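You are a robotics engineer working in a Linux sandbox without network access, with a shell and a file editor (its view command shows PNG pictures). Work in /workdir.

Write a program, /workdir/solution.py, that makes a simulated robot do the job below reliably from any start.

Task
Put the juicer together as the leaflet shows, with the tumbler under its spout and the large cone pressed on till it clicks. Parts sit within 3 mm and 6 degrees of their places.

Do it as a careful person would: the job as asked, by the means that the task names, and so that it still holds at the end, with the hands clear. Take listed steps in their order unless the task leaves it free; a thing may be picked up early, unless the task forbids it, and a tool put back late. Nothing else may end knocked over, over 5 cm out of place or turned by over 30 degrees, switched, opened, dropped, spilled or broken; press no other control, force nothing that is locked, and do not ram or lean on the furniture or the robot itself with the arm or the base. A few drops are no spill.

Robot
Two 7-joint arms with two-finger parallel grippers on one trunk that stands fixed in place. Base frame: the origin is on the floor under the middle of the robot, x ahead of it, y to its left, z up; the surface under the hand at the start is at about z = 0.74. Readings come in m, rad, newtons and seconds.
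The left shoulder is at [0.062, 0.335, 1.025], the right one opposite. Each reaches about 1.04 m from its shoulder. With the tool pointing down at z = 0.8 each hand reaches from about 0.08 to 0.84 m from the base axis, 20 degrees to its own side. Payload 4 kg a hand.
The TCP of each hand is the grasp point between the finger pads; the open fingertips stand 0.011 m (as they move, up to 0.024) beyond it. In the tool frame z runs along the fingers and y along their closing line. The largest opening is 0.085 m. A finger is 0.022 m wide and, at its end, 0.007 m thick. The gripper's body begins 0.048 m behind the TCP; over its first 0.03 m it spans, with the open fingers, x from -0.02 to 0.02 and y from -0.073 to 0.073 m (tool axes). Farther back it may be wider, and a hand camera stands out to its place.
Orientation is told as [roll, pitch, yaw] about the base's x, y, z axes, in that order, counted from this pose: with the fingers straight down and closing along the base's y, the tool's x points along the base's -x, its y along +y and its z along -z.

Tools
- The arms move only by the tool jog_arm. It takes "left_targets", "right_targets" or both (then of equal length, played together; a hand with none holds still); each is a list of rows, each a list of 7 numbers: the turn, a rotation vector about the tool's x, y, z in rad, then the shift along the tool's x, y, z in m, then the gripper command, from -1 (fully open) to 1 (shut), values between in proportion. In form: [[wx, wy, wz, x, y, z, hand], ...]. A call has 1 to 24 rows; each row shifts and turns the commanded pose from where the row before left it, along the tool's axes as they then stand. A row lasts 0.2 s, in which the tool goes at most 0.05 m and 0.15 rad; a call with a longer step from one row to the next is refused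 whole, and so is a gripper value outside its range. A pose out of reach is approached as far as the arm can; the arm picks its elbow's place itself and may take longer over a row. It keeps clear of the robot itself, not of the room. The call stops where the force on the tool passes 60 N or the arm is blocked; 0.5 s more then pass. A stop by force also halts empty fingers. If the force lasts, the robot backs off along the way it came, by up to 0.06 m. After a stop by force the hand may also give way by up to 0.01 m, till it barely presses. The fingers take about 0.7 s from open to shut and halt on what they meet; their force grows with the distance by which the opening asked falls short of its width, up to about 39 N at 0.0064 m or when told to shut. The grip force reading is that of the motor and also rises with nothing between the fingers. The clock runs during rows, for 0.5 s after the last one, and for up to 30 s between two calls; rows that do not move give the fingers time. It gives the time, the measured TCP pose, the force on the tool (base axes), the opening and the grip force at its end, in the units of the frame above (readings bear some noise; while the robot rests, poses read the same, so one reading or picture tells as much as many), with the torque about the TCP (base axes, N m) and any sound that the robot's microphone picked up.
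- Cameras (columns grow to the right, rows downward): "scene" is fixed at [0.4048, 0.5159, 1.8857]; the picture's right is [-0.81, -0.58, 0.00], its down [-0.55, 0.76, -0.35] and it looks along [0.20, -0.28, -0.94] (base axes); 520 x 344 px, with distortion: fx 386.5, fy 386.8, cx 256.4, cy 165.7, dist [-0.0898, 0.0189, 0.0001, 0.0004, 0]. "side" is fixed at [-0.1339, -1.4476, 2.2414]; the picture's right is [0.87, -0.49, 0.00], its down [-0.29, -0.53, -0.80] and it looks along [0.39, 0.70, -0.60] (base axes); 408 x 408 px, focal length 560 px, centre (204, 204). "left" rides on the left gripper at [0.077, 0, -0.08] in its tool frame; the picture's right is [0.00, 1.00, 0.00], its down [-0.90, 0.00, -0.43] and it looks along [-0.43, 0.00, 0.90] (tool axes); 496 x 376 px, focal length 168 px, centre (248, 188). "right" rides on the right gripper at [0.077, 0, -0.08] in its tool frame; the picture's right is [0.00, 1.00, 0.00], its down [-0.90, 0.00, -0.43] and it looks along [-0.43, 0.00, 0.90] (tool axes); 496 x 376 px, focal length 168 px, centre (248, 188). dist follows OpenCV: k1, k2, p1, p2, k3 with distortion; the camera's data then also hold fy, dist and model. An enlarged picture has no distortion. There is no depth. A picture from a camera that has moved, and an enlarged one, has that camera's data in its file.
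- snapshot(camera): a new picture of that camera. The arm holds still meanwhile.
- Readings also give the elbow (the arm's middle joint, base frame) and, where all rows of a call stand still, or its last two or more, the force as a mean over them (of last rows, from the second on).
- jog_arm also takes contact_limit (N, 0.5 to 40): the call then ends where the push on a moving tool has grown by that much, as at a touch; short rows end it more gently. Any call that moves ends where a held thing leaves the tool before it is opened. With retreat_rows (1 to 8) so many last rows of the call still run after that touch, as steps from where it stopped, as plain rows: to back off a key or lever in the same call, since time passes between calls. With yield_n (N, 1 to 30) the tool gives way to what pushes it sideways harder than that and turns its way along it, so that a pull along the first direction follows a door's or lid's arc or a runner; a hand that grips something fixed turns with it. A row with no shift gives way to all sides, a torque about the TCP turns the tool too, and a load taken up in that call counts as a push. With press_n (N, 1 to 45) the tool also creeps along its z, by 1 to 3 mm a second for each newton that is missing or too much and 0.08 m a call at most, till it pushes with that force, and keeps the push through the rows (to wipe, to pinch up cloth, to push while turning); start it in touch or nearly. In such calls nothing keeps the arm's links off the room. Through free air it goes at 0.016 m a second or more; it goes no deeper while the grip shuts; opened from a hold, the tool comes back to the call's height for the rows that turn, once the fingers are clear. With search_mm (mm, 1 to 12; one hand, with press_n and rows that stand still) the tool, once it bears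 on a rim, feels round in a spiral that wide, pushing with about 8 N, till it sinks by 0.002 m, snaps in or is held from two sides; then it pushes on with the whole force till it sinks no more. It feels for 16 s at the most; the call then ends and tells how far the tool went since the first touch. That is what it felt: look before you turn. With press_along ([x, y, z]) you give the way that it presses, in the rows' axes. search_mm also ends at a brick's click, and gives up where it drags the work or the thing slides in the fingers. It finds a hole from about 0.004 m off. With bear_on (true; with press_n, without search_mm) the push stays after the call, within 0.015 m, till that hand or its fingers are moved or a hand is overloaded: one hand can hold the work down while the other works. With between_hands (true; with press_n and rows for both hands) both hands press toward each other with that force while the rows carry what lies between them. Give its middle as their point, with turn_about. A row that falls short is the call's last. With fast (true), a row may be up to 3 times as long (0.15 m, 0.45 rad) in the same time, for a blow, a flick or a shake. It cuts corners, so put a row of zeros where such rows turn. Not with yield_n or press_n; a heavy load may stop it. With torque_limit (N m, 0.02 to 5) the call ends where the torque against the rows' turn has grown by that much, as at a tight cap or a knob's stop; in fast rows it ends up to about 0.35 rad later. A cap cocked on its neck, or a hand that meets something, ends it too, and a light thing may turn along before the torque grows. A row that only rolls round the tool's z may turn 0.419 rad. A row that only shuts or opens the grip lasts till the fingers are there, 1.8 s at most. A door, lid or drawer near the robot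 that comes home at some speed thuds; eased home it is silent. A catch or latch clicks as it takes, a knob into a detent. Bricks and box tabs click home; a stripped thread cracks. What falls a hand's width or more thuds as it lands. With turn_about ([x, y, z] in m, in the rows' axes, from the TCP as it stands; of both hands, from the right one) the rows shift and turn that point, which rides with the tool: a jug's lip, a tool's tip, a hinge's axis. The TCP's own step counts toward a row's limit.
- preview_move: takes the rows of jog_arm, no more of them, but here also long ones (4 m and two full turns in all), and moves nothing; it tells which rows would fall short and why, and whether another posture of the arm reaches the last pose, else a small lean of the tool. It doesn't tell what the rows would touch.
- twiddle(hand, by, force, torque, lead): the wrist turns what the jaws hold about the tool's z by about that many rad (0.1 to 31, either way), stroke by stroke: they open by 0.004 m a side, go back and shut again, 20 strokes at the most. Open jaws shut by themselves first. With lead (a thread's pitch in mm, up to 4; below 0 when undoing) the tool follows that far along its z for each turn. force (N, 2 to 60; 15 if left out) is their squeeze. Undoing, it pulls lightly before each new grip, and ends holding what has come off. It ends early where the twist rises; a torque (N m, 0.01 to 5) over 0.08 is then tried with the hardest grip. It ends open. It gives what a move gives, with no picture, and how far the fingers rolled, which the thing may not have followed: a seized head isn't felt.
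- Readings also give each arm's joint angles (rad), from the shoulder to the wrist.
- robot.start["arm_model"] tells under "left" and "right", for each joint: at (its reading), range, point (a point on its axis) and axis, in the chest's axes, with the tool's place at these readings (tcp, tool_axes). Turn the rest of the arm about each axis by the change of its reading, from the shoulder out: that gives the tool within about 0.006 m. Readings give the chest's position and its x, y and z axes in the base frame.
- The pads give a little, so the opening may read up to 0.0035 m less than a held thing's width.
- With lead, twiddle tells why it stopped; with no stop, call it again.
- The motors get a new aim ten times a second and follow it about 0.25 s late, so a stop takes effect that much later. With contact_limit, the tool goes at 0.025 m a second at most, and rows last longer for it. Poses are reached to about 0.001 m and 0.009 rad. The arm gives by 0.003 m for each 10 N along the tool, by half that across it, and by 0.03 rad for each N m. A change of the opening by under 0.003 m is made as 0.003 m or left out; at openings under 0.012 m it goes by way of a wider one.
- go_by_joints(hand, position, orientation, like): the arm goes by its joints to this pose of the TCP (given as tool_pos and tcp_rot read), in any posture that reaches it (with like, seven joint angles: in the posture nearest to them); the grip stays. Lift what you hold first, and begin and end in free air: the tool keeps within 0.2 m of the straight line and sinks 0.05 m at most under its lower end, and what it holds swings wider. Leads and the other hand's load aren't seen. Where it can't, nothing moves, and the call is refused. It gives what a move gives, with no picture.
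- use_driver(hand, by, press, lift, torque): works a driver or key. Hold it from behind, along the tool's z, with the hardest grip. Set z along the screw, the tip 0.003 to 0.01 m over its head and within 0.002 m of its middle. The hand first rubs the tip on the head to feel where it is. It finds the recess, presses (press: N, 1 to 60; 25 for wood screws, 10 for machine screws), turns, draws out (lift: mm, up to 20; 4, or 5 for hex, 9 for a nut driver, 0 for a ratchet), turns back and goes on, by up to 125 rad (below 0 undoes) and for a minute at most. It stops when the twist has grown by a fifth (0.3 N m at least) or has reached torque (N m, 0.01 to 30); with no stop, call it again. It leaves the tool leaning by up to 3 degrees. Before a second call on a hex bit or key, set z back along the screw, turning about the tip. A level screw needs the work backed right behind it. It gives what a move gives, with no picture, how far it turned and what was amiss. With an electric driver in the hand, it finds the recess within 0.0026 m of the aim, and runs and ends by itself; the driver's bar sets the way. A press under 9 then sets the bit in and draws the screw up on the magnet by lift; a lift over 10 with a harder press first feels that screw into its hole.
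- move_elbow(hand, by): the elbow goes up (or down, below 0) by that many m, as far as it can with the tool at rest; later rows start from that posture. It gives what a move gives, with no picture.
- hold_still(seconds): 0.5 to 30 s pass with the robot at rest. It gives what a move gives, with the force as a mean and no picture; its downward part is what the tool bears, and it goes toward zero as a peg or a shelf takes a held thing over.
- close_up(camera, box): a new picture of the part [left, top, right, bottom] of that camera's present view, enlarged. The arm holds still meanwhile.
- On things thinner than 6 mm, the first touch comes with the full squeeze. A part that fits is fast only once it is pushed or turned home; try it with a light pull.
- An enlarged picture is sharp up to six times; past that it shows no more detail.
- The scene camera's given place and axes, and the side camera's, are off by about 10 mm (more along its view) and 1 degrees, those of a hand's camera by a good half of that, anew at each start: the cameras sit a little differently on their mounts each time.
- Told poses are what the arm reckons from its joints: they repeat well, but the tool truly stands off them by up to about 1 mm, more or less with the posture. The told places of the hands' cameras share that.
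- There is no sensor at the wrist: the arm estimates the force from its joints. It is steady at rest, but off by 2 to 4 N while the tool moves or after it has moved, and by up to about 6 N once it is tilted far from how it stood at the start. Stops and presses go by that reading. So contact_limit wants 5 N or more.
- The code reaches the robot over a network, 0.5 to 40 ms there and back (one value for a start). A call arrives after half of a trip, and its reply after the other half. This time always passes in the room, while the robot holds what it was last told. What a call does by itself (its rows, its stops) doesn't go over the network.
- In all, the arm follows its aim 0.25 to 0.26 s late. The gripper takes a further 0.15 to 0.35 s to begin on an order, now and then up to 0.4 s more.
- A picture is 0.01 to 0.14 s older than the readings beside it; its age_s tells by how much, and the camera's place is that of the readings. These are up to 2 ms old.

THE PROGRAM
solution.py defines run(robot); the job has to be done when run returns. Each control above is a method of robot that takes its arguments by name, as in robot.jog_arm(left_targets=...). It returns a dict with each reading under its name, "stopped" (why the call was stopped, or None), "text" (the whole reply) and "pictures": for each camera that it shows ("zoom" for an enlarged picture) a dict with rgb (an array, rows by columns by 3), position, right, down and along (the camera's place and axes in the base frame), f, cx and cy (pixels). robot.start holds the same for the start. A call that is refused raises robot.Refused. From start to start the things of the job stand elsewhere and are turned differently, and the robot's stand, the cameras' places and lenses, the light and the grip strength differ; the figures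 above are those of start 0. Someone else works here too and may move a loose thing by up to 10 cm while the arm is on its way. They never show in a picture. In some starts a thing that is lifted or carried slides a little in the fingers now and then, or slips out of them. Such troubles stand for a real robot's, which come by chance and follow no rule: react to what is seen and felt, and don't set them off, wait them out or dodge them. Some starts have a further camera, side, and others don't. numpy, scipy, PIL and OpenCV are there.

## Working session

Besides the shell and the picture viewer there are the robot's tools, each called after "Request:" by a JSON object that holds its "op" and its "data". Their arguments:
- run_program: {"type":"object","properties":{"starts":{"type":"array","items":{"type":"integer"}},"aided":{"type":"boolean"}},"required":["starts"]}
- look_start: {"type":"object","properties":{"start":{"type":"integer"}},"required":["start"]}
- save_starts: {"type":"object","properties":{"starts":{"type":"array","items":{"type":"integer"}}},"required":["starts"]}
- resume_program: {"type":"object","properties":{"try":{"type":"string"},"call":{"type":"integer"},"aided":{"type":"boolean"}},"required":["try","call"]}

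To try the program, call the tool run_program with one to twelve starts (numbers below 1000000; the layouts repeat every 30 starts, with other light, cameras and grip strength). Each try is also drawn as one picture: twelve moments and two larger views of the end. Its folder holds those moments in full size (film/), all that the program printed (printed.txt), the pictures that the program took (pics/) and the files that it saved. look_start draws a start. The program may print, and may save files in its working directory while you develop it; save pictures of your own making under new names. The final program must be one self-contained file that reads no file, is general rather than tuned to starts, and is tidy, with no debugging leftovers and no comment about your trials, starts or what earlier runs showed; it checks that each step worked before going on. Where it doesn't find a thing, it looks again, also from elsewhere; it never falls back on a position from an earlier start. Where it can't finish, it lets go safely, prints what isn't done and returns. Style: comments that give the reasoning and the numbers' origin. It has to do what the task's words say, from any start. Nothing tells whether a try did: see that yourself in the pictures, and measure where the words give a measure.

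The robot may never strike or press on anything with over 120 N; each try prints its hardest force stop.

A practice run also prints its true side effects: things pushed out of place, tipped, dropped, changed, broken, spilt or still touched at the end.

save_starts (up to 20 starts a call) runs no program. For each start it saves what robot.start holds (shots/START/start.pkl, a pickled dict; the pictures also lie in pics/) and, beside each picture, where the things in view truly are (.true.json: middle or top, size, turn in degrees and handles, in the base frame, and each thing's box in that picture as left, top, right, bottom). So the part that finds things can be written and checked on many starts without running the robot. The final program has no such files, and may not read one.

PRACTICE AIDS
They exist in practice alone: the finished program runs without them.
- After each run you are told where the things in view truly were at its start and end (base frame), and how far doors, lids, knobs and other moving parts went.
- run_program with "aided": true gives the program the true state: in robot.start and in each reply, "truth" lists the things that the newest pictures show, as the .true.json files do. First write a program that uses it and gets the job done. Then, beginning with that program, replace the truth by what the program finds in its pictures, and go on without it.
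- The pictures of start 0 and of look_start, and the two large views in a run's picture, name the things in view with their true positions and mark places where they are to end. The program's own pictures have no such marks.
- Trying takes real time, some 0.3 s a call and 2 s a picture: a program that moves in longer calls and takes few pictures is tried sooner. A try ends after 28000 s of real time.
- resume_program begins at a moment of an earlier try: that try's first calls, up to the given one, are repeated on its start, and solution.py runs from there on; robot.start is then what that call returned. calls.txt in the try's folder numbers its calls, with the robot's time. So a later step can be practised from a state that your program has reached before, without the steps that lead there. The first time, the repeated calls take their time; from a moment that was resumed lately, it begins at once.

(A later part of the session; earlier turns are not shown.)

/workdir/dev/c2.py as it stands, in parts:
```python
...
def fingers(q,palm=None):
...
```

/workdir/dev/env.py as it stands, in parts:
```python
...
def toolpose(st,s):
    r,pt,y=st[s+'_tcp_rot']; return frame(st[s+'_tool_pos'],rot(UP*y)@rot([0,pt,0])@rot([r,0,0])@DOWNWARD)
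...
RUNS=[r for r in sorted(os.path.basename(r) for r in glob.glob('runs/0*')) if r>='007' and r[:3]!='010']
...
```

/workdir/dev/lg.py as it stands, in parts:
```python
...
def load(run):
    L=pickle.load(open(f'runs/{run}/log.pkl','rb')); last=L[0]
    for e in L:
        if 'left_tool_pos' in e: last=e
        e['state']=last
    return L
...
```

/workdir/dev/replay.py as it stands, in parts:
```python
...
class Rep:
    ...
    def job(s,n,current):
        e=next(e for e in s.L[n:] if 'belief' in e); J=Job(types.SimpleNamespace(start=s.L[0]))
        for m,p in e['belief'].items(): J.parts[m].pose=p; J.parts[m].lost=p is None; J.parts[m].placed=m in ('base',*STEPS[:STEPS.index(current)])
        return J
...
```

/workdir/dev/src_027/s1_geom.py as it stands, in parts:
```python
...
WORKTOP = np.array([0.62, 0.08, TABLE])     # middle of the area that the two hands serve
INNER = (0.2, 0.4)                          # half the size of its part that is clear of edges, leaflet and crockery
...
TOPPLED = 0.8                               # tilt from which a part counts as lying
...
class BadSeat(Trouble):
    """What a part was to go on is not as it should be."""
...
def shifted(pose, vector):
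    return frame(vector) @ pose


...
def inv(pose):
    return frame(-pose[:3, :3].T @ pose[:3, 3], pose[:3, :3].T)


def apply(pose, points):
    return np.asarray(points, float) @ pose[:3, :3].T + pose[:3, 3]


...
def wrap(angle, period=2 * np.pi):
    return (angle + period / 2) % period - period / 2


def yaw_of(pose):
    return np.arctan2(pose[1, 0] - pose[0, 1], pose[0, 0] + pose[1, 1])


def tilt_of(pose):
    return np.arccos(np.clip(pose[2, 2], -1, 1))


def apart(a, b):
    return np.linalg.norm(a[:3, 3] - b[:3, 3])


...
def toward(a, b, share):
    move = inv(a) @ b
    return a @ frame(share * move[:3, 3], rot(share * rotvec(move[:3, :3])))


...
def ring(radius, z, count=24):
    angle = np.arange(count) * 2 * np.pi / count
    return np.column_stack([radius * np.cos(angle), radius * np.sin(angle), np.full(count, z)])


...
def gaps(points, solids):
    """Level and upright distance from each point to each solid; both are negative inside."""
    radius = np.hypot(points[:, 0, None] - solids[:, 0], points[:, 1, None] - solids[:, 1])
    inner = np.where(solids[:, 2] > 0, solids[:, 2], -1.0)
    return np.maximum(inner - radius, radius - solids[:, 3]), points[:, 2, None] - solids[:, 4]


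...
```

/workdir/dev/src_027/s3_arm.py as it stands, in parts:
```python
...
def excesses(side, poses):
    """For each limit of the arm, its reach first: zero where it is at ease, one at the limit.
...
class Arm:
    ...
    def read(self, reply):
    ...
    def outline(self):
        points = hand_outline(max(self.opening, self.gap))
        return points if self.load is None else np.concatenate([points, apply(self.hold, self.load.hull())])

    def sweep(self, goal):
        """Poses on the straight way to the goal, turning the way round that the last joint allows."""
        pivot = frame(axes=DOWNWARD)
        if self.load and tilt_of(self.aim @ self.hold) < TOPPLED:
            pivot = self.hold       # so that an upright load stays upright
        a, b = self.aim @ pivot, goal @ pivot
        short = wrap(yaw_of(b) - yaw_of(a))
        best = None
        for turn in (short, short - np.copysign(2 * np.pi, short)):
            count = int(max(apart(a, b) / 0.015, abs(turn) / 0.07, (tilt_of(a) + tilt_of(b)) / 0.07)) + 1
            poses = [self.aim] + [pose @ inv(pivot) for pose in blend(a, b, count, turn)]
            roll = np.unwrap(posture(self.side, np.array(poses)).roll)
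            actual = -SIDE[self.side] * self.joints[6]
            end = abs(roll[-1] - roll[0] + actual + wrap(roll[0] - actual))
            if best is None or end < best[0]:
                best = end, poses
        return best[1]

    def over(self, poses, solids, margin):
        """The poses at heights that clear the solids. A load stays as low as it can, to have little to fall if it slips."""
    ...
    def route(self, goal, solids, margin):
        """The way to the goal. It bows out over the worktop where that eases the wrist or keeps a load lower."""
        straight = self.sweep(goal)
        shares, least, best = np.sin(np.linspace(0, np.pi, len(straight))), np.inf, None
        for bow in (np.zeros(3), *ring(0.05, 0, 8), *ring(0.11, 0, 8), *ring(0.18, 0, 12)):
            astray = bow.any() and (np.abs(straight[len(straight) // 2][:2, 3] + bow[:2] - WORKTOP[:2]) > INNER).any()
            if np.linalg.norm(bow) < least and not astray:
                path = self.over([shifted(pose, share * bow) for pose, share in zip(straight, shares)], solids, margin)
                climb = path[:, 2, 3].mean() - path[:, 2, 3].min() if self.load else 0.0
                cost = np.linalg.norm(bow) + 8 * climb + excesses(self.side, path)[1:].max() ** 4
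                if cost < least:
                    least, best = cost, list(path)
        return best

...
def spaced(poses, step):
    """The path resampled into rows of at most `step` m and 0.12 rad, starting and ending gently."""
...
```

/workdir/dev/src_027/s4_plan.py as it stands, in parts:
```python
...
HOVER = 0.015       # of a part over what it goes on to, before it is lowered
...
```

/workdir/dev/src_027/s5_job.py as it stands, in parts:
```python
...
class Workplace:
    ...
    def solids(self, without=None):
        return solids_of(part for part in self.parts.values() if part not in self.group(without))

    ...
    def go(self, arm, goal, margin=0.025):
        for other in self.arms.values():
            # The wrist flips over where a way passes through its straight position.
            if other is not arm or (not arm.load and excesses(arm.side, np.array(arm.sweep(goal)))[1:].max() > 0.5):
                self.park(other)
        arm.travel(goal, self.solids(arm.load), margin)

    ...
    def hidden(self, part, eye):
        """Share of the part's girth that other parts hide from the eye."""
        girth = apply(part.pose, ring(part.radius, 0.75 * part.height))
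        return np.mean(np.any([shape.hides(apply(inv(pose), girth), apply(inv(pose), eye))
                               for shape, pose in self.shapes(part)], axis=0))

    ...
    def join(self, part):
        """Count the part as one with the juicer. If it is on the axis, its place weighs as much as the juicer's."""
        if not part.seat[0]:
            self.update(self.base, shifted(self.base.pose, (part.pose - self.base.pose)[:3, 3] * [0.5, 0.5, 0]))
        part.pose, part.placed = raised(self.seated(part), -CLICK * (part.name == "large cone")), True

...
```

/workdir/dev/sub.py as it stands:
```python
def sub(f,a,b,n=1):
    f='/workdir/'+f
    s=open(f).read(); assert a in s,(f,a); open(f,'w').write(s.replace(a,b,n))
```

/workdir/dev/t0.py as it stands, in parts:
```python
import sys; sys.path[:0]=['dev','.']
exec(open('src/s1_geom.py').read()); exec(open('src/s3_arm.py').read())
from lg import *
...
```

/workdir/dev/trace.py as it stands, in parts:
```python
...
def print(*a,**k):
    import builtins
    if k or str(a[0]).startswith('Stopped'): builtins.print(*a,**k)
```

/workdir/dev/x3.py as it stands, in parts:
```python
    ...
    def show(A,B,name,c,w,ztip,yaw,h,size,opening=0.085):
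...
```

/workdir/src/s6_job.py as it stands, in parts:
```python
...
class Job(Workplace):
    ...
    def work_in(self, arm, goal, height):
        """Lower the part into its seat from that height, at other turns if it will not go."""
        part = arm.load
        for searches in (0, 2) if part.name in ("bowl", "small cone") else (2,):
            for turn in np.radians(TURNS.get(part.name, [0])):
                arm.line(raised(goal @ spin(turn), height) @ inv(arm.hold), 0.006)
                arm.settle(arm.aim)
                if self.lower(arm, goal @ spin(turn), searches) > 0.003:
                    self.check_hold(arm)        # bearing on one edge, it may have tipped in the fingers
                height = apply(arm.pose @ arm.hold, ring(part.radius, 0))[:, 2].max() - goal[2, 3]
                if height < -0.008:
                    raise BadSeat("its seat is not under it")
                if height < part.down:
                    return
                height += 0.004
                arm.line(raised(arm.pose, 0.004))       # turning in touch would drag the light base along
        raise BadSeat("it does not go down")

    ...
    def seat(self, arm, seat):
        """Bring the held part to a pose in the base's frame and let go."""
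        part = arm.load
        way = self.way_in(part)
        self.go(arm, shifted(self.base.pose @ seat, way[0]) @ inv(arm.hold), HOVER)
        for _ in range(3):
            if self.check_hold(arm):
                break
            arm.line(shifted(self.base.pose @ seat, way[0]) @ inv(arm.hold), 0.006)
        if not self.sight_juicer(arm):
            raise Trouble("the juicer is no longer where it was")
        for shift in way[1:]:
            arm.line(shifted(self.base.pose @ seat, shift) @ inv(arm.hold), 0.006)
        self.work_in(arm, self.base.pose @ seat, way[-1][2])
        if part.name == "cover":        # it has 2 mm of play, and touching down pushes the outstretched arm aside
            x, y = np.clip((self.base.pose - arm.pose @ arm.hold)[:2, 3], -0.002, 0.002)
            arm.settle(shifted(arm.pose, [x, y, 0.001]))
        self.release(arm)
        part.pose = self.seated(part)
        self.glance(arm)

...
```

View /workdir/v/a.png

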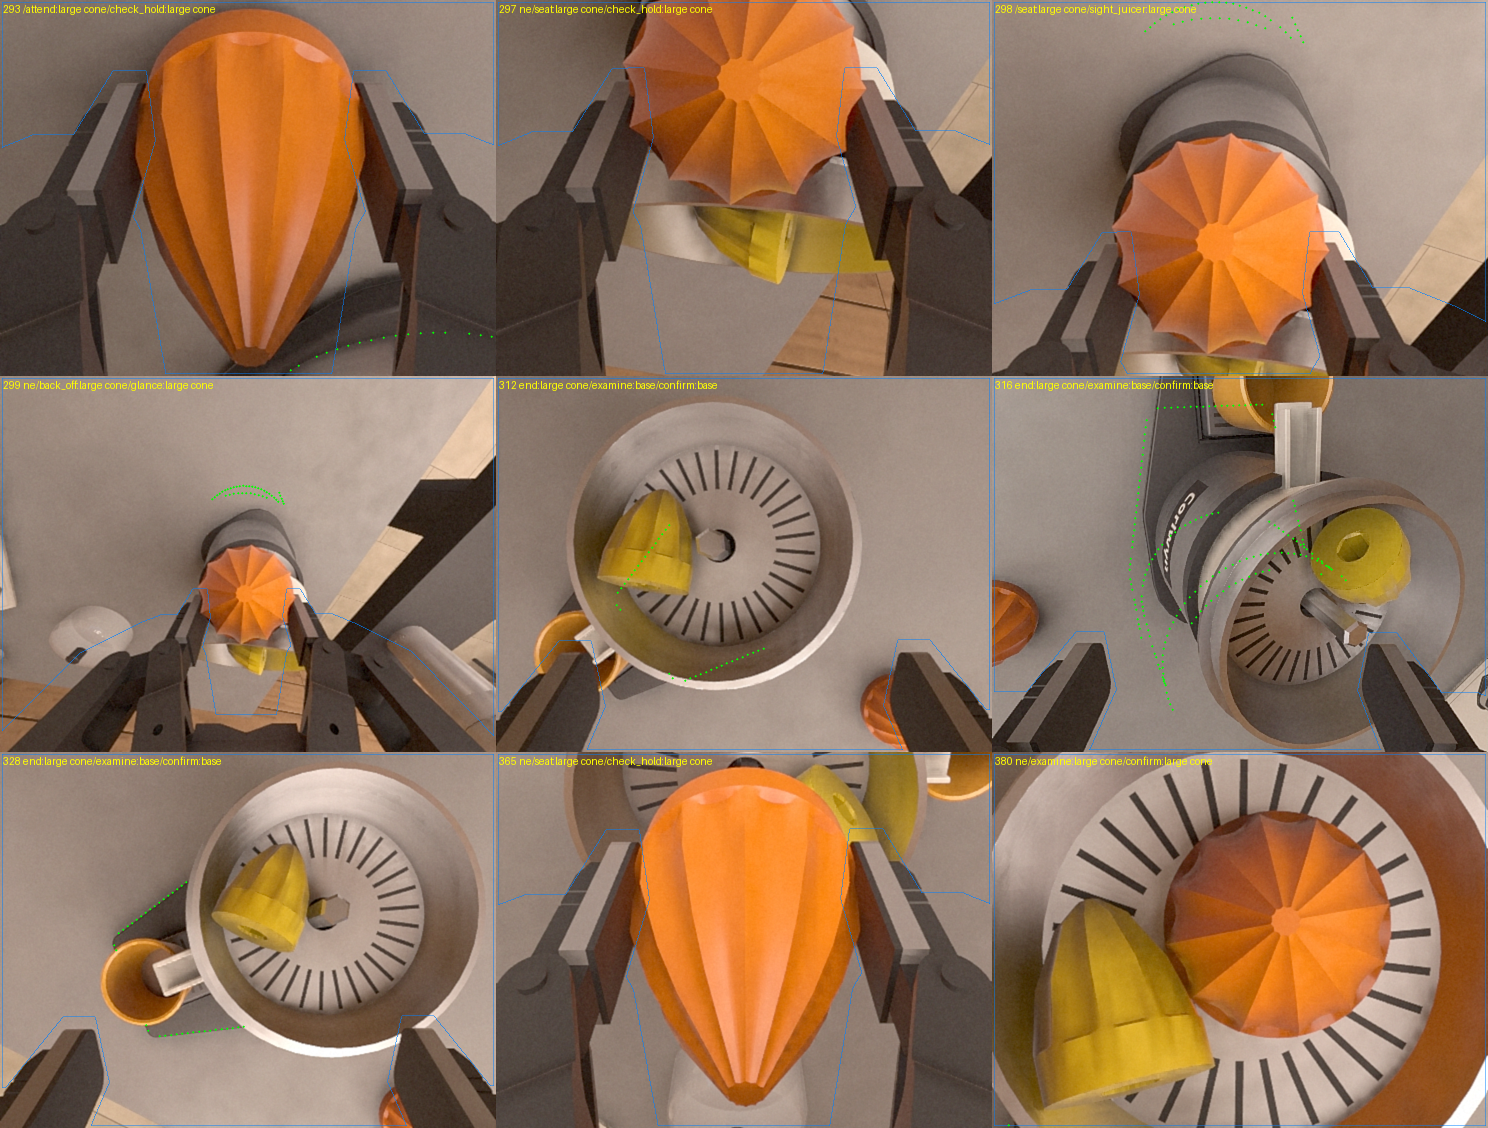

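```bash
cd /workdir && python - <<'EOF'
exec(open('dev/sub.py').read())
sub('src/s3_arm.py','''    def sweep(self, goal):
        """Poses on the straight way to the goal, turning the way round that the last joint allows."""
''','''    def sweep(self, goal, bow=np.zeros(3)):
        """Poses on the way to the goal, bowed out by that shift, turning the way round that the last joint allows.

        They lie closer together than any margin is wide, so no corner is cut between two of them.
        """
''')
sub('src/s3_arm.py','''        short = wrap(yaw_of(b) - yaw_of(a))
        best = None
''','''        short, length = wrap(yaw_of(b) - yaw_of(a)), apart(a, b) + np.pi * np.linalg.norm(bow)
        best = None
''')
sub('src/s3_arm.py','''int(max(apart(a, b) / 0.015, abs(turn)''','''int(max(length / 0.012, abs(turn)''')
sub('src/s3_arm.py','''                best = end, poses
        return best[1]
''','''                best = end, poses
        return [shifted(pose, bow * np.sin(angle)) for pose, angle in zip(best[1], np.linspace(0, np.pi, len(best[1])))]
''')
sub('src/s3_arm.py','''        straight = self.sweep(goal)
        shares, least, best = np.sin(np.linspace(0, np.pi, len(straight))), np.inf, None
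        for bow in (np.zeros(3), *ring(0.05, 0, 8), *ring(0.11, 0, 8), *ring(0.18, 0, 12)):
            astray = bow.any() and (np.abs(straight[len(straight) // 2][:2, 3] + bow[:2] - WORKTOP[:2]) > INNER).any()
            if np.linalg.norm(bow) < least and not astray:
                path = self.over([shifted(pose, share * bow) for pose, share in zip(straight, shares)], solids, margin)
                climb = path[:, 2, 3].mean() - path[:, 2, 3].min() if self.load else 0.0
                cost = np.linalg.norm(bow) + 8 * climb + excesses(self.side, path)[1:].max() ** 4
''','''        start, end = self.aim[:2, 3], goal[:2, 3]
        least, best = np.inf, None
        for bow in (np.zeros(3), *ring(0.05, 0, 8), *ring(0.11, 0, 8), *ring(0.18, 0, 12)):
            astray = bow.any() and (np.abs((start + end) / 2 + bow[:2] - WORKTOP[:2]) > INNER).any()
            if np.linalg.norm(bow) < least and not astray:
                path = self.over(self.sweep(goal, bow), solids, margin)
                steps = np.linalg.norm(np.diff(path[:, :2, 3], axis=0), axis=1) / (np.linalg.norm(end - start) + 0.01)
                climb = steps @ (path[1:, 2, 3] - path[:, 2, 3].min()) if self.load else 0.0
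                cost = np.linalg.norm(bow) + 8 * climb + excesses(self.side, path)[1:].max() ** 4
''')
EOF
awk '$1>=556' runs/028_start150/trace.txt | sed 's/  */ /g' | cut -c1-150 | head -64; grep -h "work_in \[" runs/02[3-8]*/trace.txt | sed 's/.*\[//; s/\]//' | awk '{d=sqrt($1*$1+$2*$2); h[int(d)]++} END{for(k in h) print k,h[k]}' | sort -n
```

```text
 556 1046.0 fit check_hold1 large cone 0.66 tilt 0.2/0 err [-1.0 -0.2 -0.2] moved [0.0 0.0 0.0]
 557 1046.0 fit sight_juicer1 base 0.64 tilt 0.0/0 err [-1.8 -0.4 -0.0] yaw -0.1 moved [-0.8 0.5 0.0]
 557 1046.0 work_in TRUE rel [ 0.4 0.1 199.0] yaw -106 tilt 0
 563 1072.3 lower 10.8 F [ 3.4 -2.5 7.4] searched
 564 1072.3 fit check_hold1 large cone 0.06 tilt 0.3/41 err [-13.7 9.9 3.8] moved [0.3 1.4 0.0]
 565 1074.2 TROUBLE in work_in it does not go down
 566 1074.2 set_down 
 569 1081.0 fit check_hold1 large cone 0.10 tilt 0.4/42 err [-16.1 2.8 4.2] moved [-0.6 -0.3 0.0]
 571 1084.1 lower 15.1 F [ 0.0 -2.2 1.6] 
 571 1084.1 TROUBLE in set_down something is in the way under it
 571 1084.1 set_down 
 573 1086.6 fit check_hold1 large cone 0.10 tilt 0.2/41 err [-12.8 10.3 4.0] moved [-0.7 0.3 0.0]
 575 1089.5 lower 15.0 F [ 0.1 -1.7 1.6] 
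 575 1089.5 TROUBLE in set_down something is in the way under it
 576 1090.6 lower 249.9 F [ 0.0 -1.5 1.4] 
 580 1095.9 attend ======== small cone
 580 1095.9 examine base
 582 1099.0 fit confirm1 base 0.61 tilt 0.0/0 err [-3.2 0.5 -0.0] yaw -1.8 moved [-2.1 0.1 0.0]
 586 1108.3 fit confirm2 base 0.58 tilt 0.0/0 err [-3.2 0.6 -0.0] yaw -1.8 moved [-2.1 0.2 0.0]
 589 1115.4 fit confirm3 base 0.65 tilt 0.0/0 err [-2.1 -0.3 -0.0] yaw -1.7 moved [-1.0 -0.7 0.0]
 589 1115.4 examine small cone
 591 1120.1 fit sight_juicer1 base 0.69 tilt 0.0/0 err [-2.2 -0.4 0.0] yaw -1.7 moved [-0.0 -0.0 0.0]
 592 1120.1 fit confirm1 small cone 0.08 tilt 0.0/102 err [ 9.9 -28.2 8.0] yaw -17.5 moved [-7.7 10.4 0.0]
 594 1123.6 fit confirm2 small cone 0.06 tilt 0.0/102 err [ 29.4 -32.9 8.0] yaw -27.7 moved [11.8 5.7 0.0]
 594 1123.6 look_round [512.6 269.4 740.0] 0.2
 600 1136.1 candidates small cone 0 .05/.05 z0 None
 600 1136.1 look_round [512.6 269.4 740.0] 0.2
 606 1154.3 candidates small cone 0 .12/.06 z0 None
 606 1154.3 look_round [511.6 268.6 898.0] 0.11
 612 1170.5 candidates small cone 1 .62/.16 z0.024 tilt 103.5/102 err [ 0.3 -1.3 0.1] yaw -1.1
 612 1170.5 candidates small cone 2 .32/.21 z0.008 tilt 60.8/102 err [ -0.1 26.3 -120.1] yaw -21.2
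 614 1205.6 unwind right
 617 1213.6 fit confirm1 small cone 0.10 tilt 9.9/102 err [ 71.6 18.7 -115.6] yaw -9.0 moved [-11.7 -4.1 0.0]
 619 1216.4 fit confirm2 small cone 0.06 tilt 9.9/102 err [ 80.1 11.4 -115.6] yaw -9.8 moved [ -3.3 -11.3 0.0]
 619 1216.4 survey left
 626 1229.7 survey right
 634 1246.3 candidates small cone 0 .03/.02 z0 None
 634 1246.3 survey left
 641 1272.5 survey right
 649 1283.5 candidates small cone 0 .02/.01 z0 None
 649 1283.5 TROUBLE in examine the small cone is not to be found
 649 1283.5 examine base
 652 1303.5 fit confirm1 base 0.55 tilt 0.0/0 err [-3.5 0.1 0.0] yaw -1.7 moved [-1.4 0.4 0.0]
 657 1313.3 fit confirm2 base 0.52 tilt 0.0/0 err [-1.8 -0.4 0.0] yaw -0.9 moved [0.7 0.4 0.0]
 660 1320.4 fit confirm3 base 0.60 tilt 0.0/0 err [-2.3 -0.5 0.0] yaw -0.9 moved [0.2 0.2 0.0]
 660 1320.4 examine small cone
 660 1320.4 look_round [512.6 269.4 740.0] 0.2
 666 1333.2 candidates small cone 0 .11/.06 z0 None
 666 1333.2 look_round [512.6 269.4 740.0] 0.2
 672 1352.2 candidates small cone 0 .06/.06 z0 None
 672 1352.2 look_round [511.8 268.9 898.0] 0.11
 678 1369.3 candidates small cone 1 .53/.16 z0.024 tilt 102.8/102 err [ 0.2 -1.5 0.5] yaw 6.4
 678 1369.3 candidates small cone 1 .31/.15 z0.008 tilt 60.8/102 err [ 0.5 25.5 -120.1] yaw -21.3
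 678 1369.3 survey left
 685 1410.7 survey right
 693 1428.8 candidates small cone 0 .02/.02 z0 None
 693 1428.8 survey left
 700 1454.9 survey right
 707 1465.2 candidates small cone 0 .02/.01 z0 None
 707 1465.2 TROUBLE in examine the small cone is not to be found
 707 1465.2 examine base
 710 1484.9 fit confirm1 base 0.56 tilt 0.0/0 err [-2.7 0.7 0.0] yaw -2.6 moved [-1.2 0.4 0.0]
 714 1493.8 fit confirm2 base 0.58 tilt 0.0/0 err [-3.0 0.3 0.0] yaw -2.0 moved [-1.1 0.3 0.0]
 717 1500.8 fit confirm3 base 0.62 tilt 0.0/0 err [-2.1 -0.2 0.0] yaw -1.7 moved [-0.1 -0.0 0.0]
0 366
1 115
2 13
3 1
4 1
9 1
10 1
12 1
16 1
```

```bash
cd /workdir && python - <<'EOF'
exec(open('dev/sub.py').read())
sub('src/s5_job.py','''        """Share of the part's girth that other parts hide from the eye."""
        girth = apply(part.pose, ring(part.radius, 0.75 * part.height))
''','''        """Share of the part's girth that other parts hide from the eye. Of a fallen one, only the core can show."""
        girth = apply(part.pose, ring(part.radius * (0.4 if tilt_of(part.pose) > TOPPLED else 1), 0.75 * part.height))
''')
sub('src/s6_job.py','''                if height < -0.008:
                    raise BadSeat("its seat is not under it")
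                if height < part.down:
                    return
''','''                if height < part.down:
                    if height < -0.008 or np.linalg.norm((arm.pose @ arm.hold - goal)[:2, 3]) > 0.007:
                        raise BadSeat("its seat is not under it")
                    return
''')
EOF
grep -E "check_hold1 [a-z ]+ 0\.([0-3]|4[0-5])" runs/02[0-8]*/trace.txt | grep -v "027_start128" | sed 's/  */ /g; s/runs.//; s/.trace.txt//' | cut -c1-150; grep -h check_hold1 runs/02[0-8]*/trace.txt | wc -l
```

```text
021_start35: 186 340.8 fit check_hold1 shaft 0.12 tilt 89.7/89 err [ 2.3 -0.4 3.1] yaw -29.3 moved [ 2.4 -0.1 0.0]
022_start75: 292 472.1 fit check_hold1 large cone 0.43 tilt 0.1/1 err [0.6 1.5 0.1] moved [-0.6 1.1 0.0]
023_start64: 325 598.5 fit check_hold1 small cone 0.40 tilt 4.9/0 err [2.1 0.5 1.7] yaw -16.1 moved [ 1.5 0.6 -7.4]
023_start64: 332 604.4 fit check_hold1 small cone 0.40 tilt 13.4/1 err [ -6.5 -3.6 -13.2] yaw -15.8 moved [ -0.7 -0.6 -20.7]
023_start64: 338 609.7 fit check_hold1 small cone 0.41 tilt 12.6/1 err [ -5.8 -4.8 -12.6] yaw -16.2 moved [ -0.5 -1.2 -20.6]
023_start64: 345 615.8 fit check_hold1 small cone 0.42 tilt 3.3/1 err [1.3 0.5 0.1] yaw -16.1 moved [ 1.1 0.9 -8.3]
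023_start64: 352 625.2 fit check_hold1 small cone 0.38 tilt 3.4/1 err [ 1.9 -0.8 0.4] yaw -16.3 moved [ 1.4 0.2 -8.4]
023_start64: 357 630.0 fit check_hold1 small cone 0.37 tilt 4.9/1 err [-15.0 0.8 -16.5] yaw -16.2 moved [-11.7 0.9 -25.4]
023_start64: 363 652.2 fit check_hold1 small cone 0.29 tilt 3.8/4 err [-13.3 -4.1 -17.3] yaw -16.0 moved [-12.9 -4.7 -28.1]
023_start64: 371 664.9 fit check_hold1 small cone 0.38 tilt 4.7/0 err [-11.3 -7.0 -16.8] yaw -15.1 moved [ -8.4 -5.7 -28.8]
023_start64: 379 677.3 fit check_hold1 small cone 0.32 tilt 8.4/0 err [-2.9 -2.5 -8.3] yaw -14.2 moved [ 0.5 0.6 -27.2]
023_start64: 387 701.1 fit check_hold1 small cone 0.32 tilt 3.8/1 err [1.7 0.3 0.2] yaw -16.0 moved [ 1.9 -0.3 -30.8]
023_start65: 485 845.5 fit check_hold1 large cone 0.24 tilt 1.9/2 err [-0.9 -0.2 -6.4] moved [-1.4 1.1 -6.4]
024_start62: 147 334.4 fit check_hold1 tumbler 0.37 tilt 0.5/1 err [-2.4 -0.2 -5.8] moved [-3.1 0.2 0.0]
024_start62: 599 1196.4 fit check_hold1 small cone 0.36 tilt 0.1/1 err [-0.8 -0.8 -0.8] yaw -9.9 moved [-0.6 0.3 0.0]
024_start62: 606 1202.4 fit check_hold1 small cone 0.31 tilt 0.4/0 err [-0.5 0.2 -0.5] yaw -9.9 moved [-0.5 0.5 0.0]
024_start62: 613 1208.6 fit check_hold1 small cone 0.30 tilt 0.4/0 err [-0.5 0.1 -0.8] yaw -10.0 moved [-0.7 0.1 0.0]
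024_start62: 620 1214.7 fit check_hold1 small cone 0.28 tilt 0.2/1 err [-0.9 -0.3 -0.6] yaw -9.8 moved [-0.6 -0.1 0.0]
024_start91: 407 693.3 fit check_hold1 small cone 0.42 tilt 4.7/1 err [-2.5 -0.2 -5.6] yaw 16.7 moved [-0.5 -0.3 -5.2]
024_start91: 414 699.5 fit check_hold1 small cone 0.42 tilt 5.2/1 err [-2.5 -1.1 -6.1] yaw 16.8 moved [-0.5 -0.4 -5.7]
025_start102: 340 557.4 fit check_hold1 small cone 0.39 tilt 0.2/0 err [ 0.3 -0.3 -0.7] yaw 10.4 moved [-0.3 -0.6 0.0]
025_start102: 346 563.0 fit check_hold1 small cone 0.44 tilt 10.9/4 err [-3.6 -2.5 -7.0] yaw 11.4 moved [-1.2 -1.7 -6.1]
025_start96: 261 415.8 fit check_hold1 small cone 0.40 tilt 0.0/1 err [ 0.2 -0.2 0.9] yaw -19.2 moved [-0.9 -0.7 0.0]
025_start96: 275 429.2 fit check_hold1 small cone 0.34 tilt 0.3/1 err [-1.7 0.1 -3.2] yaw -17.3 moved [ 0.0 -0.5 0.0]
025_start96: 281 435.0 fit check_hold1 small cone 0.32 tilt 0.4/1 err [-1.9 -0.7 -3.2] yaw -17.2 moved [ 0.4 -0.4 0.0]
025_start99: 278 422.5 fit check_hold1 large cone 0.42 tilt 0.1/1 err [-4.5 0.5 -3.5] moved [-0.0 0.0 0.0]
026_start106: 231 366.8 fit check_hold1 small cone 0.38 tilt 0.4/0 err [-0.1 -0.1 0.3] yaw -5.4 moved [-0.4 -1.1 0.0]
026_start109: 254 402.2 fit check_hold1 large cone 0.24 tilt 0.1/0 err [-0.1 0.6 6.5] moved [ 0.3 -0.6 0.0]
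026_start109: 261 410.8 fit check_hold1 large cone 0.18 tilt 0.1/0 err [0.3 1.3 6.6] moved [1.0 0.2 0.0]
027_start125: 277 450.7 fit check_hold1 small cone 0.40 tilt 7.6/10 err [ 0.7 -1.9 -10.7] yaw -10.1 moved [-0.5 1.1 -8.5]
027_start125: 285 473.9 fit check_hold1 small cone 0.37 tilt 11.0/12 err [ 1.3 -1.8 -7.9] yaw -9.2 moved [-1.2 1.1 -5.2]
027_start130: 317 482.4 fit check_hold1 large cone 0.44 tilt 29.9/33 err [ 1.9 -2.6 -6.5] moved [-0.3 0.1 0.0]
028_start150: 297 488.8 fit check_hold1 large cone 0.15 tilt 0.4/34 err [-10.7 20.4 -7.8] moved [ -0.2 -2.7 -13.4]
028_start150: 564 1072.3 fit check_hold1 large cone 0.06 tilt 0.3/41 err [-13.7 9.9 3.8] moved [0.3 1.4 0.0]
028_start150: 569 1081.0 fit check_hold1 large cone 0.10 tilt 0.4/42 err [-16.1 2.8 4.2] moved [-0.6 -0.3 0.0]
028_start150: 573 1086.6 fit check_hold1 large cone 0.10 tilt 0.2/41 err [-12.8 10.3 4.0] moved [-0.7 0.3 0.0]
1768
```

```bash
cd /workdir && cat > dev/t_route.py <<'EOF'
exec(open('dev/replay.py').read())
if len(sys.argv)>2: exec(open(f'dev/src_{sys.argv[2]}/s3_arm.py').read())
def signed(points,solids):
    level,above=gaps(points,solids)
    return np.where((level<0)&(above<0),np.maximum(level,above),np.hypot(np.maximum(level,0),np.maximum(above,0))).min()
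for run in [r for r in RUNS if re.search(sys.argv[1],r)]:
    R=Rep(run); out=[]
    C=[e for e in R.L if e['call']=='close_up' and 'check_hold' in e['tag']]
    for e,f in zip(C,C[1:]):
        if 'seat' in e['tag'] or 'set_down' in e['tag'] or 'seat' not in f['tag'] or f['n']-e['n']>6: continue
        name=e['tag'].split(':')[-1]; J=R.job(e['n'],name); s=e['kw']['camera']; arm=J.arms[s]; arm.read(e['state']); arm.aim=arm.pose
        arm.load=J.parts[name]; arm.hold=inv(arm.pose)@arm.load.pose; arm.opening=0
        goal=toolpose(f['state'],s); S=J.solids(arm.load); t0=time.time()
        path=arm.route(goal,S,HOVER); dt=time.time()-t0
        rows=[arm.aim]+spaced([arm.aim]+path+[goal],.02)+[goal]*2
        fine=[toward(a,b,k/4) for a,b in zip(rows,rows[1:]) for k in range(4)]
        p=fine[0]; O=arm.outline(); c=[]
        for q in fine:
            p=toward(p,q,1-np.exp(-.05/.2)); c.append(signed(apply(p,O),S))
        ln=sum(apart(a,b) for a,b in zip(rows,rows[1:]))
        out.append(f'{name[:2]} {min(c)*1e3:.0f}/{ln*100:.0f}cm/{dt:.1f}s')
    print(run[-8:],' '.join(out),flush=True)
EOF
python dev/t_route.py '^028' 027 > /tmp/old.txt & python dev/t_route.py '^028' > /tmp/new.txt; wait; cat /tmp/old.txt; echo; cat /tmp/new.txt
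```

```text
start128 bl 13/33cm/0.1s tu 10/38cm/0.2s tu 15/0cm/0.0s sh 2/32cm/0.2s bo 8/50cm/0.2s st 10/50cm/0.2s sm -3/52cm/0.2s la 9/60cm/0.3s co 8/52cm/0.3s
start132 bl 11/31cm/0.1s tu 12/53cm/0.2s sh 6/49cm/0.3s bo 0/45cm/0.3s st -2/57cm/0.3s sm -3/48cm/0.2s la 12/58cm/0.2s co -3/57cm/0.3s
start137 bl 14/17cm/0.1s tu 12/16cm/0.1s tu 15/0cm/0.0s sh 0/32cm/0.2s bo 7/50cm/0.2s st 10/38cm/0.2s sm 6/63cm/0.3s la 9/45cm/0.2s co 8/63cm/0.4s
start138 bl 13/20cm/0.1s tu 11/23cm/0.1s sh 4/34cm/0.2s bo 2/40cm/0.3s st 1/65cm/0.3s sm 1/49cm/0.2s la 5/56cm/0.2s co 7/55cm/0.3s
start139 bl 14/17cm/0.2s tu 11/16cm/0.1s sh 4/36cm/0.2s bo 0/48cm/0.2s st 3/37cm/0.2s sm 8/54cm/0.2s la 5/54cm/0.3s co 5/56cm/0.4s
start150 bl 13/25cm/0.2s tu 15/31cm/0.1s sh 8/51cm/0.3s bo 7/49cm/0.3s st 9/65cm/0.3s sm -2/46cm/0.2s la -3/46cm/0.2s la -3/49cm/0.1s la 11/1cm/0.0s la 12/1cm/0.0s la 12/1cm/0.0s la 11/1cm/0.0s
start151 bl 13/23cm/0.1s tu 12/17cm/0.1s sh 4/34cm/0.2s bo 10/32cm/0.4s st 7/53cm/0.2s sm 10/45cm/0.3s la 6/44cm/0.2s co 9/58cm/0.3s
start152 bl 12/14cm/0.1s tu 12/36cm/0.1s sh 5/41cm/0.2s bo -3/48cm/0.2s st 10/31cm/0.2s sm 2/61cm/0.3s la 5/55cm/0.2s co -2/57cm/0.3s
start153 bl 12/15cm/0.1s tu 10/15cm/0.1s sh 3/32cm/0.2s bo 6/36cm/0.2s st 11/49cm/0.2s sm 5/60cm/0.2s la 6/56cm/0.3s co -3/56cm/0.3s co 10/1cm/0.0s
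start154 bl 15/13cm/0.2s tu 10/22cm/0.1s sh 9/38cm/0.2s bo -3/48cm/0.2s st -5/48cm/0.2s sm 11/53cm/0.2s la 10/52cm/0.2s co -3/60cm/0.3s
start155 bl 12/19cm/0.1s tu 12/20cm/0.1s sh 8/37cm/0.2s bo 6/51cm/0.2s st -4/47cm/0.2s sm 4/54cm/0.3s la 11/61cm/0.3s co -3/57cm/0.3s
start156 bl 14/13cm/0.2s tu 10/40cm/0.1s sh 6/40cm/0.2s bo -2/28cm/0.1s st 11/33cm/0.1s sm 9/55cm/0.2s la 9/53cm/0.2s co 5/63cm/0.3s

start128 bl 12/33cm/0.3s tu 12/38cm/0.4s tu 15/0cm/0.0s sh 10/27cm/0.6s bo 8/31cm/0.6s st 11/37cm/0.6s sm 10/38cm/0.6s la 11/57cm/0.7s co 11/53cm/0.6s
start132 bl 12/32cm/0.3s tu 14/42cm/0.5s sh 8/47cm/0.7s bo 10/35cm/0.8s st 7/53cm/0.7s sm 9/36cm/0.5s la 11/58cm/0.5s co 10/51cm/0.8s
start137 bl 14/17cm/0.1s tu 11/13cm/0.2s tu 15/0cm/0.0s sh 11/28cm/0.5s bo 11/37cm/0.7s st 8/36cm/0.5s sm 11/58cm/0.7s la 9/46cm/0.5s co 9/59cm/0.9s
start138 bl 13/18cm/0.3s tu 12/24cm/0.6s sh 11/31cm/0.6s bo 8/38cm/0.7s st 8/56cm/0.6s sm 10/32cm/0.7s la 11/43cm/0.6s co 12/56cm/0.8s
start139 bl 13/12cm/0.5s tu 12/16cm/0.2s sh 11/35cm/0.7s bo 10/31cm/0.5s st 8/34cm/0.5s sm 12/35cm/0.6s la 11/49cm/0.7s co 10/55cm/0.8s
start150 bl 13/25cm/0.3s tu 15/32cm/0.4s sh 8/50cm/0.7s bo 11/37cm/0.7s st 10/65cm/0.5s sm 10/37cm/0.7s la 10/30cm/0.6s la 10/31cm/0.4s la 11/1cm/0.0s la 12/1cm/0.0s la 12/1cm/0.0s la 11/1cm/0.0s
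start151 bl 14/22cm/0.2s tu 12/15cm/0.2s sh 11/33cm/0.5s bo 11/33cm/0.6s st 10/36cm/0.4s sm 10/45cm/0.7s la 9/40cm/0.5s co 11/53cm/0.8s
start152 bl 12/14cm/0.1s tu 12/36cm/0.2s sh 8/39cm/0.7s bo 10/31cm/0.6s st 11/31cm/0.6s sm 9/47cm/0.6s la 11/43cm/0.6s co 10/51cm/0.7s
start153 bl 12/15cm/0.2s tu 12/14cm/0.4s sh 10/27cm/0.6s bo 9/31cm/0.6s st 11/33cm/0.6s sm 7/46cm/0.6s la 11/43cm/0.7s co 10/50cm/0.7s co 10/1cm/0.0s
start154 bl 15/11cm/0.2s tu 12/22cm/0.5s sh 11/38cm/0.6s bo 10/31cm/0.6s st 11/32cm/0.5s sm 11/43cm/0.6s la 11/41cm/0.6s co 10/51cm/0.7s
start155 bl 12/19cm/0.1s tu 12/20cm/0.2s sh 11/38cm/0.7s bo 9/32cm/0.6s st 11/32cm/0.6s sm 9/49cm/0.6s la 11/56cm/0.8s co 10/50cm/0.7s
start156 bl 14/11cm/0.2s tu 11/40cm/0.4s sh 8/43cm/0.6s bo -2/28cm/0.5s st 10/32cm/0.4s sm 9/36cm/0.6s la 11/30cm/0.5s co 10/54cm/0.8s
```

```bash
cd /workdir && python - <<'EOF'
exec(open('dev/sub.py').read())
sub('src/s6_job.py','''        self.go(arm, shifted(self.base.pose @ seat, way[0]) @ inv(arm.hold), HOVER)
''','''        # Over the rims there has to be room for a part that slides a centimetre down in the fingers.
        self.go(arm, shifted(self.base.pose @ seat, way[0]) @ inv(arm.hold), HOVER if part.seat[0] else 0.02)
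''')
EOF
sed -i 's/arm.route(goal,S,HOVER)/arm.route(goal,S,HOVER if arm.load.seat[0] else .02)/; s/{min(c)\*1e3:.0f}/{min(c)*1e3:.0f}@{np.argmin(c)\/len(c):.1f}/' dev/t_route.py; python dev/t_route.py '^028' > /tmp/a.txt &  python dev/t_route.py '^027' > /tmp/b.txt; wait; cat /tmp/a.txt /tmp/b.txt | sed -E 's/\/[0-9.]+s//g'; awk '/======== cover/{f=1} f' runs/028_start153/trace.txt | sed 's/  */ /g' | cut -c1-150
```

```text
start128 bl 12@0.7/33cm tu 12@0.8/38cm tu 15@0.9/0cm sh 15@1.0/28cm bo 15@1.0/32cm st 14@1.0/38cm sm 17@1.0/36cm la 16@1.0/58cm co 15@1.0/53cm
start132 bl 12@0.6/32cm tu 14@0.7/42cm sh 15@1.0/48cm bo 16@1.0/35cm st 15@1.0/53cm sm 15@1.0/36cm la 14@1.0/59cm co 14@1.0/51cm
start137 bl 14@0.5/17cm tu 11@0.6/13cm tu 15@0.0/0cm sh 16@0.7/29cm bo 15@1.0/37cm st 16@0.6/37cm sm 16@0.0/61cm la 15@1.0/47cm co 16@1.0/60cm
start138 bl 13@0.3/18cm tu 12@0.7/24cm sh 15@1.0/31cm bo 15@1.0/39cm st 15@1.0/57cm sm 14@1.0/33cm la 15@1.0/44cm co 15@1.0/56cm
start139 bl 13@0.3/12cm tu 12@0.6/16cm sh 16@1.0/36cm bo 16@1.0/32cm st 13@1.0/35cm sm 15@1.0/35cm la 15@1.0/50cm co 16@1.0/56cm
start150 bl 13@0.6/25cm tu 15@1.0/32cm sh 14@1.0/51cm bo 15@1.0/37cm st 14@1.0/66cm sm 15@1.0/37cm la 15@1.0/32cm la 16@1.0/32cm la 11@0.0/2cm la 12@0.0/2cm la 12@0.0/2cm la 11@0.0/2cm
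start151 bl 14@0.4/22cm tu 12@0.6/15cm sh 15@1.0/33cm bo 16@1.0/34cm st 16@1.0/36cm sm 16@1.0/46cm la 16@1.0/41cm co 15@1.0/54cm
start152 bl 12@0.4/14cm tu 12@0.8/36cm sh 14@1.0/40cm bo 15@1.0/32cm st 17@0.5/32cm sm 15@1.0/48cm la 15@1.0/44cm co 15@1.0/52cm
start153 bl 12@0.5/15cm tu 12@0.5/14cm sh 16@0.7/27cm bo 15@1.0/32cm st 13@1.0/34cm sm 16@1.0/47cm la 16@0.7/44cm co 16@0.6/51cm co 10@0.9/1cm
start154 bl 15@0.3/11cm tu 12@0.7/22cm sh 15@1.0/38cm bo 17@1.0/32cm st 15@1.0/33cm sm 16@1.0/43cm la 16@1.0/41cm co 16@1.0/52cm
start155 bl 12@0.5/19cm tu 12@0.7/20cm sh 15@1.0/38cm bo 15@1.0/32cm st 13@1.0/34cm sm 16@0.7/48cm la 16@1.0/57cm co 15@1.0/51cm
start156 bl 14@0.3/11cm tu 11@0.8/40cm sh 15@0.4/35cm bo -2@0.0/28cm st 13@1.0/33cm sm 16@1.0/37cm la 16@1.0/31cm co 13@1.0/54cm
start125 bl 12@0.5/19cm tu 10@0.7/20cm sh 16@0.7/38cm bo 16@1.0/32cm st 12@1.0/34cm sm 17@0.8/48cm la 15@1.0/57cm co 16@1.0/51cm
start127 bl 13@0.4/16cm tu 11@0.7/26cm sh 15@1.0/31cm bo 14@1.0/32cm st 13@1.0/37cm sm 11@0.0/31cm la 16@1.0/42cm co 16@1.0/53cm
start128 bl 13@0.7/32cm tu 10@0.8/38cm sh 15@1.0/28cm bo 15@1.0/31cm st 14@1.0/38cm sm 16@1.0/39cm la 15@1.0/58cm la 10@0.0/30cm co 15@0.7/53cm
start129 bl 11@0.4/15cm tu 10@0.3/43cm sh 16@1.0/25cm bo 16@1.0/32cm st 15@1.0/36cm sm 15@1.0/45cm la 15@1.0/43cm co 15@1.0/55cm
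start130 bl 13@0.6/24cm tu 12@0.8/49cm sh 16@0.0/34cm bo 16@0.7/32cm st 13@1.0/35cm sm 15@1.0/48cm la 15@1.0/32cm co 15@1.0/37cm
start131 bl 12@0.4/13cm tu 12@0.7/20cm sh 16@0.0/35cm bo 15@1.0/32cm st 14@1.0/33cm sm 14@1.0/49cm la 16@0.8/57cm co 14@1.0/59cm
start132 bl 12@0.6/31cm tu 13@1.0/39cm sh 15@1.0/48cm bo 15@1.0/35cm st 16@1.0/53cm sm 15@0.4/36cm la 15@1.0/58cm co 15@1.0/51cm
start133 bl 12@0.3/39cm tu 10@0.6/13cm sh 16@0.0/28cm bo 16@0.7/32cm st 15@1.0/33cm sm 15@1.0/38cm la 15@0.7/50cm co 14@1.0/54cm
start134 bl 14@0.5/19cm tu 9@0.7/49cm sh 15@1.0/36cm bo 16@0.5/32cm st 13@1.0/34cm sm 15@1.0/45cm la 16@1.0/32cm co 15@1.0/54cm
start135 bl 15@0.3/11cm tu 12@0.8/47cm sh 14@1.0/35cm bo 15@1.0/32cm st 15@1.0/34cm sm 16@1.0/32cm la 15@1.0/36cm co 15@1.0/54cm
start136 bl 13@0.6/50cm tu 13@0.6/18cm sh 16@1.0/37cm bo 14@1.0/32cm st 15@0.5/33cm sm 12@0.0/33cm la 15@1.0/32cm co 16@0.8/53cm
_start98 bl 13@0.7/32cm tu 12@0.8/38cm sh 15@0.7/27cm bo 15@1.0/32cm st 13@1.0/38cm sm 14@1.0/39cm la 16@1.0/58cm co 12@1.0/53cm
 351 562.1 attend ======== cover
 351 562.1 examine cover
 353 565.3 fit confirm1 cover 0.59 tilt 0.0/0 err [-0.3 1.6 0.0] moved [-0.1 0.7 0.0]
 355 570.3 fit confirm2 cover 0.75 tilt 0.0/0 err [-1.5 1.3 0.0] moved [-1.4 0.5 0.0]
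 355 570.3 misfit 97.19 
 355 570.3 examine base
 357 574.4 fit confirm1 base 0.58 tilt 0.0/0 err [-0.6 0.1 0.0] yaw -0.3 moved [-0.2 -1.0 0.0]
 359 578.5 fit confirm2 base 0.65 tilt 0.0/0 err [-0.4 0.1 0.0] yaw -0.2 moved [-0.0 -0.9 0.0]
 360 578.5 fit measure1 large cone 0.60 tilt 0.0/0 err [1.0 0.7 0.0] moved [1.5 1.9 0.0]
 360 578.5 take left lean 15/15
 363 586.3 fit measure1 cover 0.66 tilt 0.0/0 err [-0.2 0.4 0.0] moved [ 1.3 -0.9 0.0]
 370 591.2 fit measure1 cover 0.72 tilt 0.0/0 err [0.7 0.2 0.0] moved [ 0.9 -0.2 0.0]
 371 593.2 take gap 23.9
 373 594.1 fit check_hold1 cover 0.68 tilt 0.1/0 err [0.3 0.1 0.1] moved [-0.6 0.1 0.0]
 373 594.1 seat 
 376 601.9 fit check_hold1 cover 0.59 tilt 0.5/0 err [-0.0 1.1 0.0] moved [-0.2 0.1 0.0]
 377 601.9 work_in TRUE rel [ 0.8 -0.3 213.0] yaw -47 tilt 0
 382 610.5 lower 0.0 F [-1.1 -0.5 2.0] 
 382 610.5 work_in [-0.7 -0.6 0.0]
 390 617.8 examine cover
 393 619.2 fit confirm1 cover 0.66 tilt 0.0/0 err [-0.2 0.9 0.0] moved [-1.4 0.2 0.0]
 395 622.7 fit confirm2 cover 0.74 tilt 0.0/0 err [-1.2 0.1 0.0] moved [-2.3 -0.6 0.0]
 395 622.7 misfit 0.60 TRUE rel [ 0.8 -0.3 156.0] yaw -42 tilt 0
 395 622.7 examine base
 397 627.1 fit confirm1 base 0.64 tilt 0.0/0 err [-0.0 0.5 0.0] yaw -0.1 moved [-0.4 -0.5 0.0]
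 398 627.1 fit measure1 large cone 0.00 tilt 0.0/0 err [-0.2 -0.8 0.0] moved [0.0 0.0 0.0]
 398 627.1 take left lean 15/15
 401 634.9 fit measure1 cover 0.66 tilt 0.0/0 err [0.4 1.6 0.0] moved [1.5 1.4 0.0]
 407 639.3 fit measure1 cover 0.68 tilt 0.0/0 err [0.1 1.1 0.0] moved [-0.3 -0.4 0.0]
 408 641.3 take gap 23.9
 410 643.8 fit check_hold1 cover 0.63 tilt 0.6/2 err [-0.8 1.1 0.7] moved [-0.3 0.4 5.4]
 410 643.8 seat 
 412 645.2 fit check_hold1 cover 0.62 tilt 0.2/3 err [-0.8 1.5 1.2] moved [-0.0 -0.0 0.0]
 413 645.2 work_in TRUE rel [ -1.1 0.9 209.0] yaw -40 tilt 3
 416 668.5 lower 1.1 F [-5.2 2.8 8.9] searched
 416 668.5 work_in [4.2 0.3 1.1]
 424 676.6 examine cover
 428 678.6 fit confirm1 cover 0.64 tilt 0.0/0 err [-0.0 1.1 -0.0] moved [ 2.2 -0.1 0.0]
 430 682.1 fit confirm2 cover 0.74 tilt 0.0/0 err [-0.0 1.8 -0.0] moved [2.2 0.7 0.0]
 430 682.1 misfit 0.57 TRUE rel [ -2.1 1.0 156.0] yaw -38 tilt 0
 430 682.1 attend ======== tumbler
 430 682.1 examine tumbler
 433 687.2 fit confirm1 tumbler 0.71 tilt 0.0/0 err [-0.9 1.0 -0.0] moved [-2.4 -0.3 0.0]
 437 698.0 fit confirm2 tumbler 0.71 tilt 0.0/0 err [ 0.2 2.2 -0.0] moved [-1.3 0.9 0.0]
 441 710.2 fit confirm3 tumbler 0.68 tilt 0.0/0 err [ 0.2 2.2 -0.0] moved [-1.3 0.9 0.0]
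 441 710.2 misfit 0.40 TRUE rel [110.4 0.2 30.0] yaw -4 tilt 0
 443 715.9 END OK 2.3 real 1652 cpu 142
```

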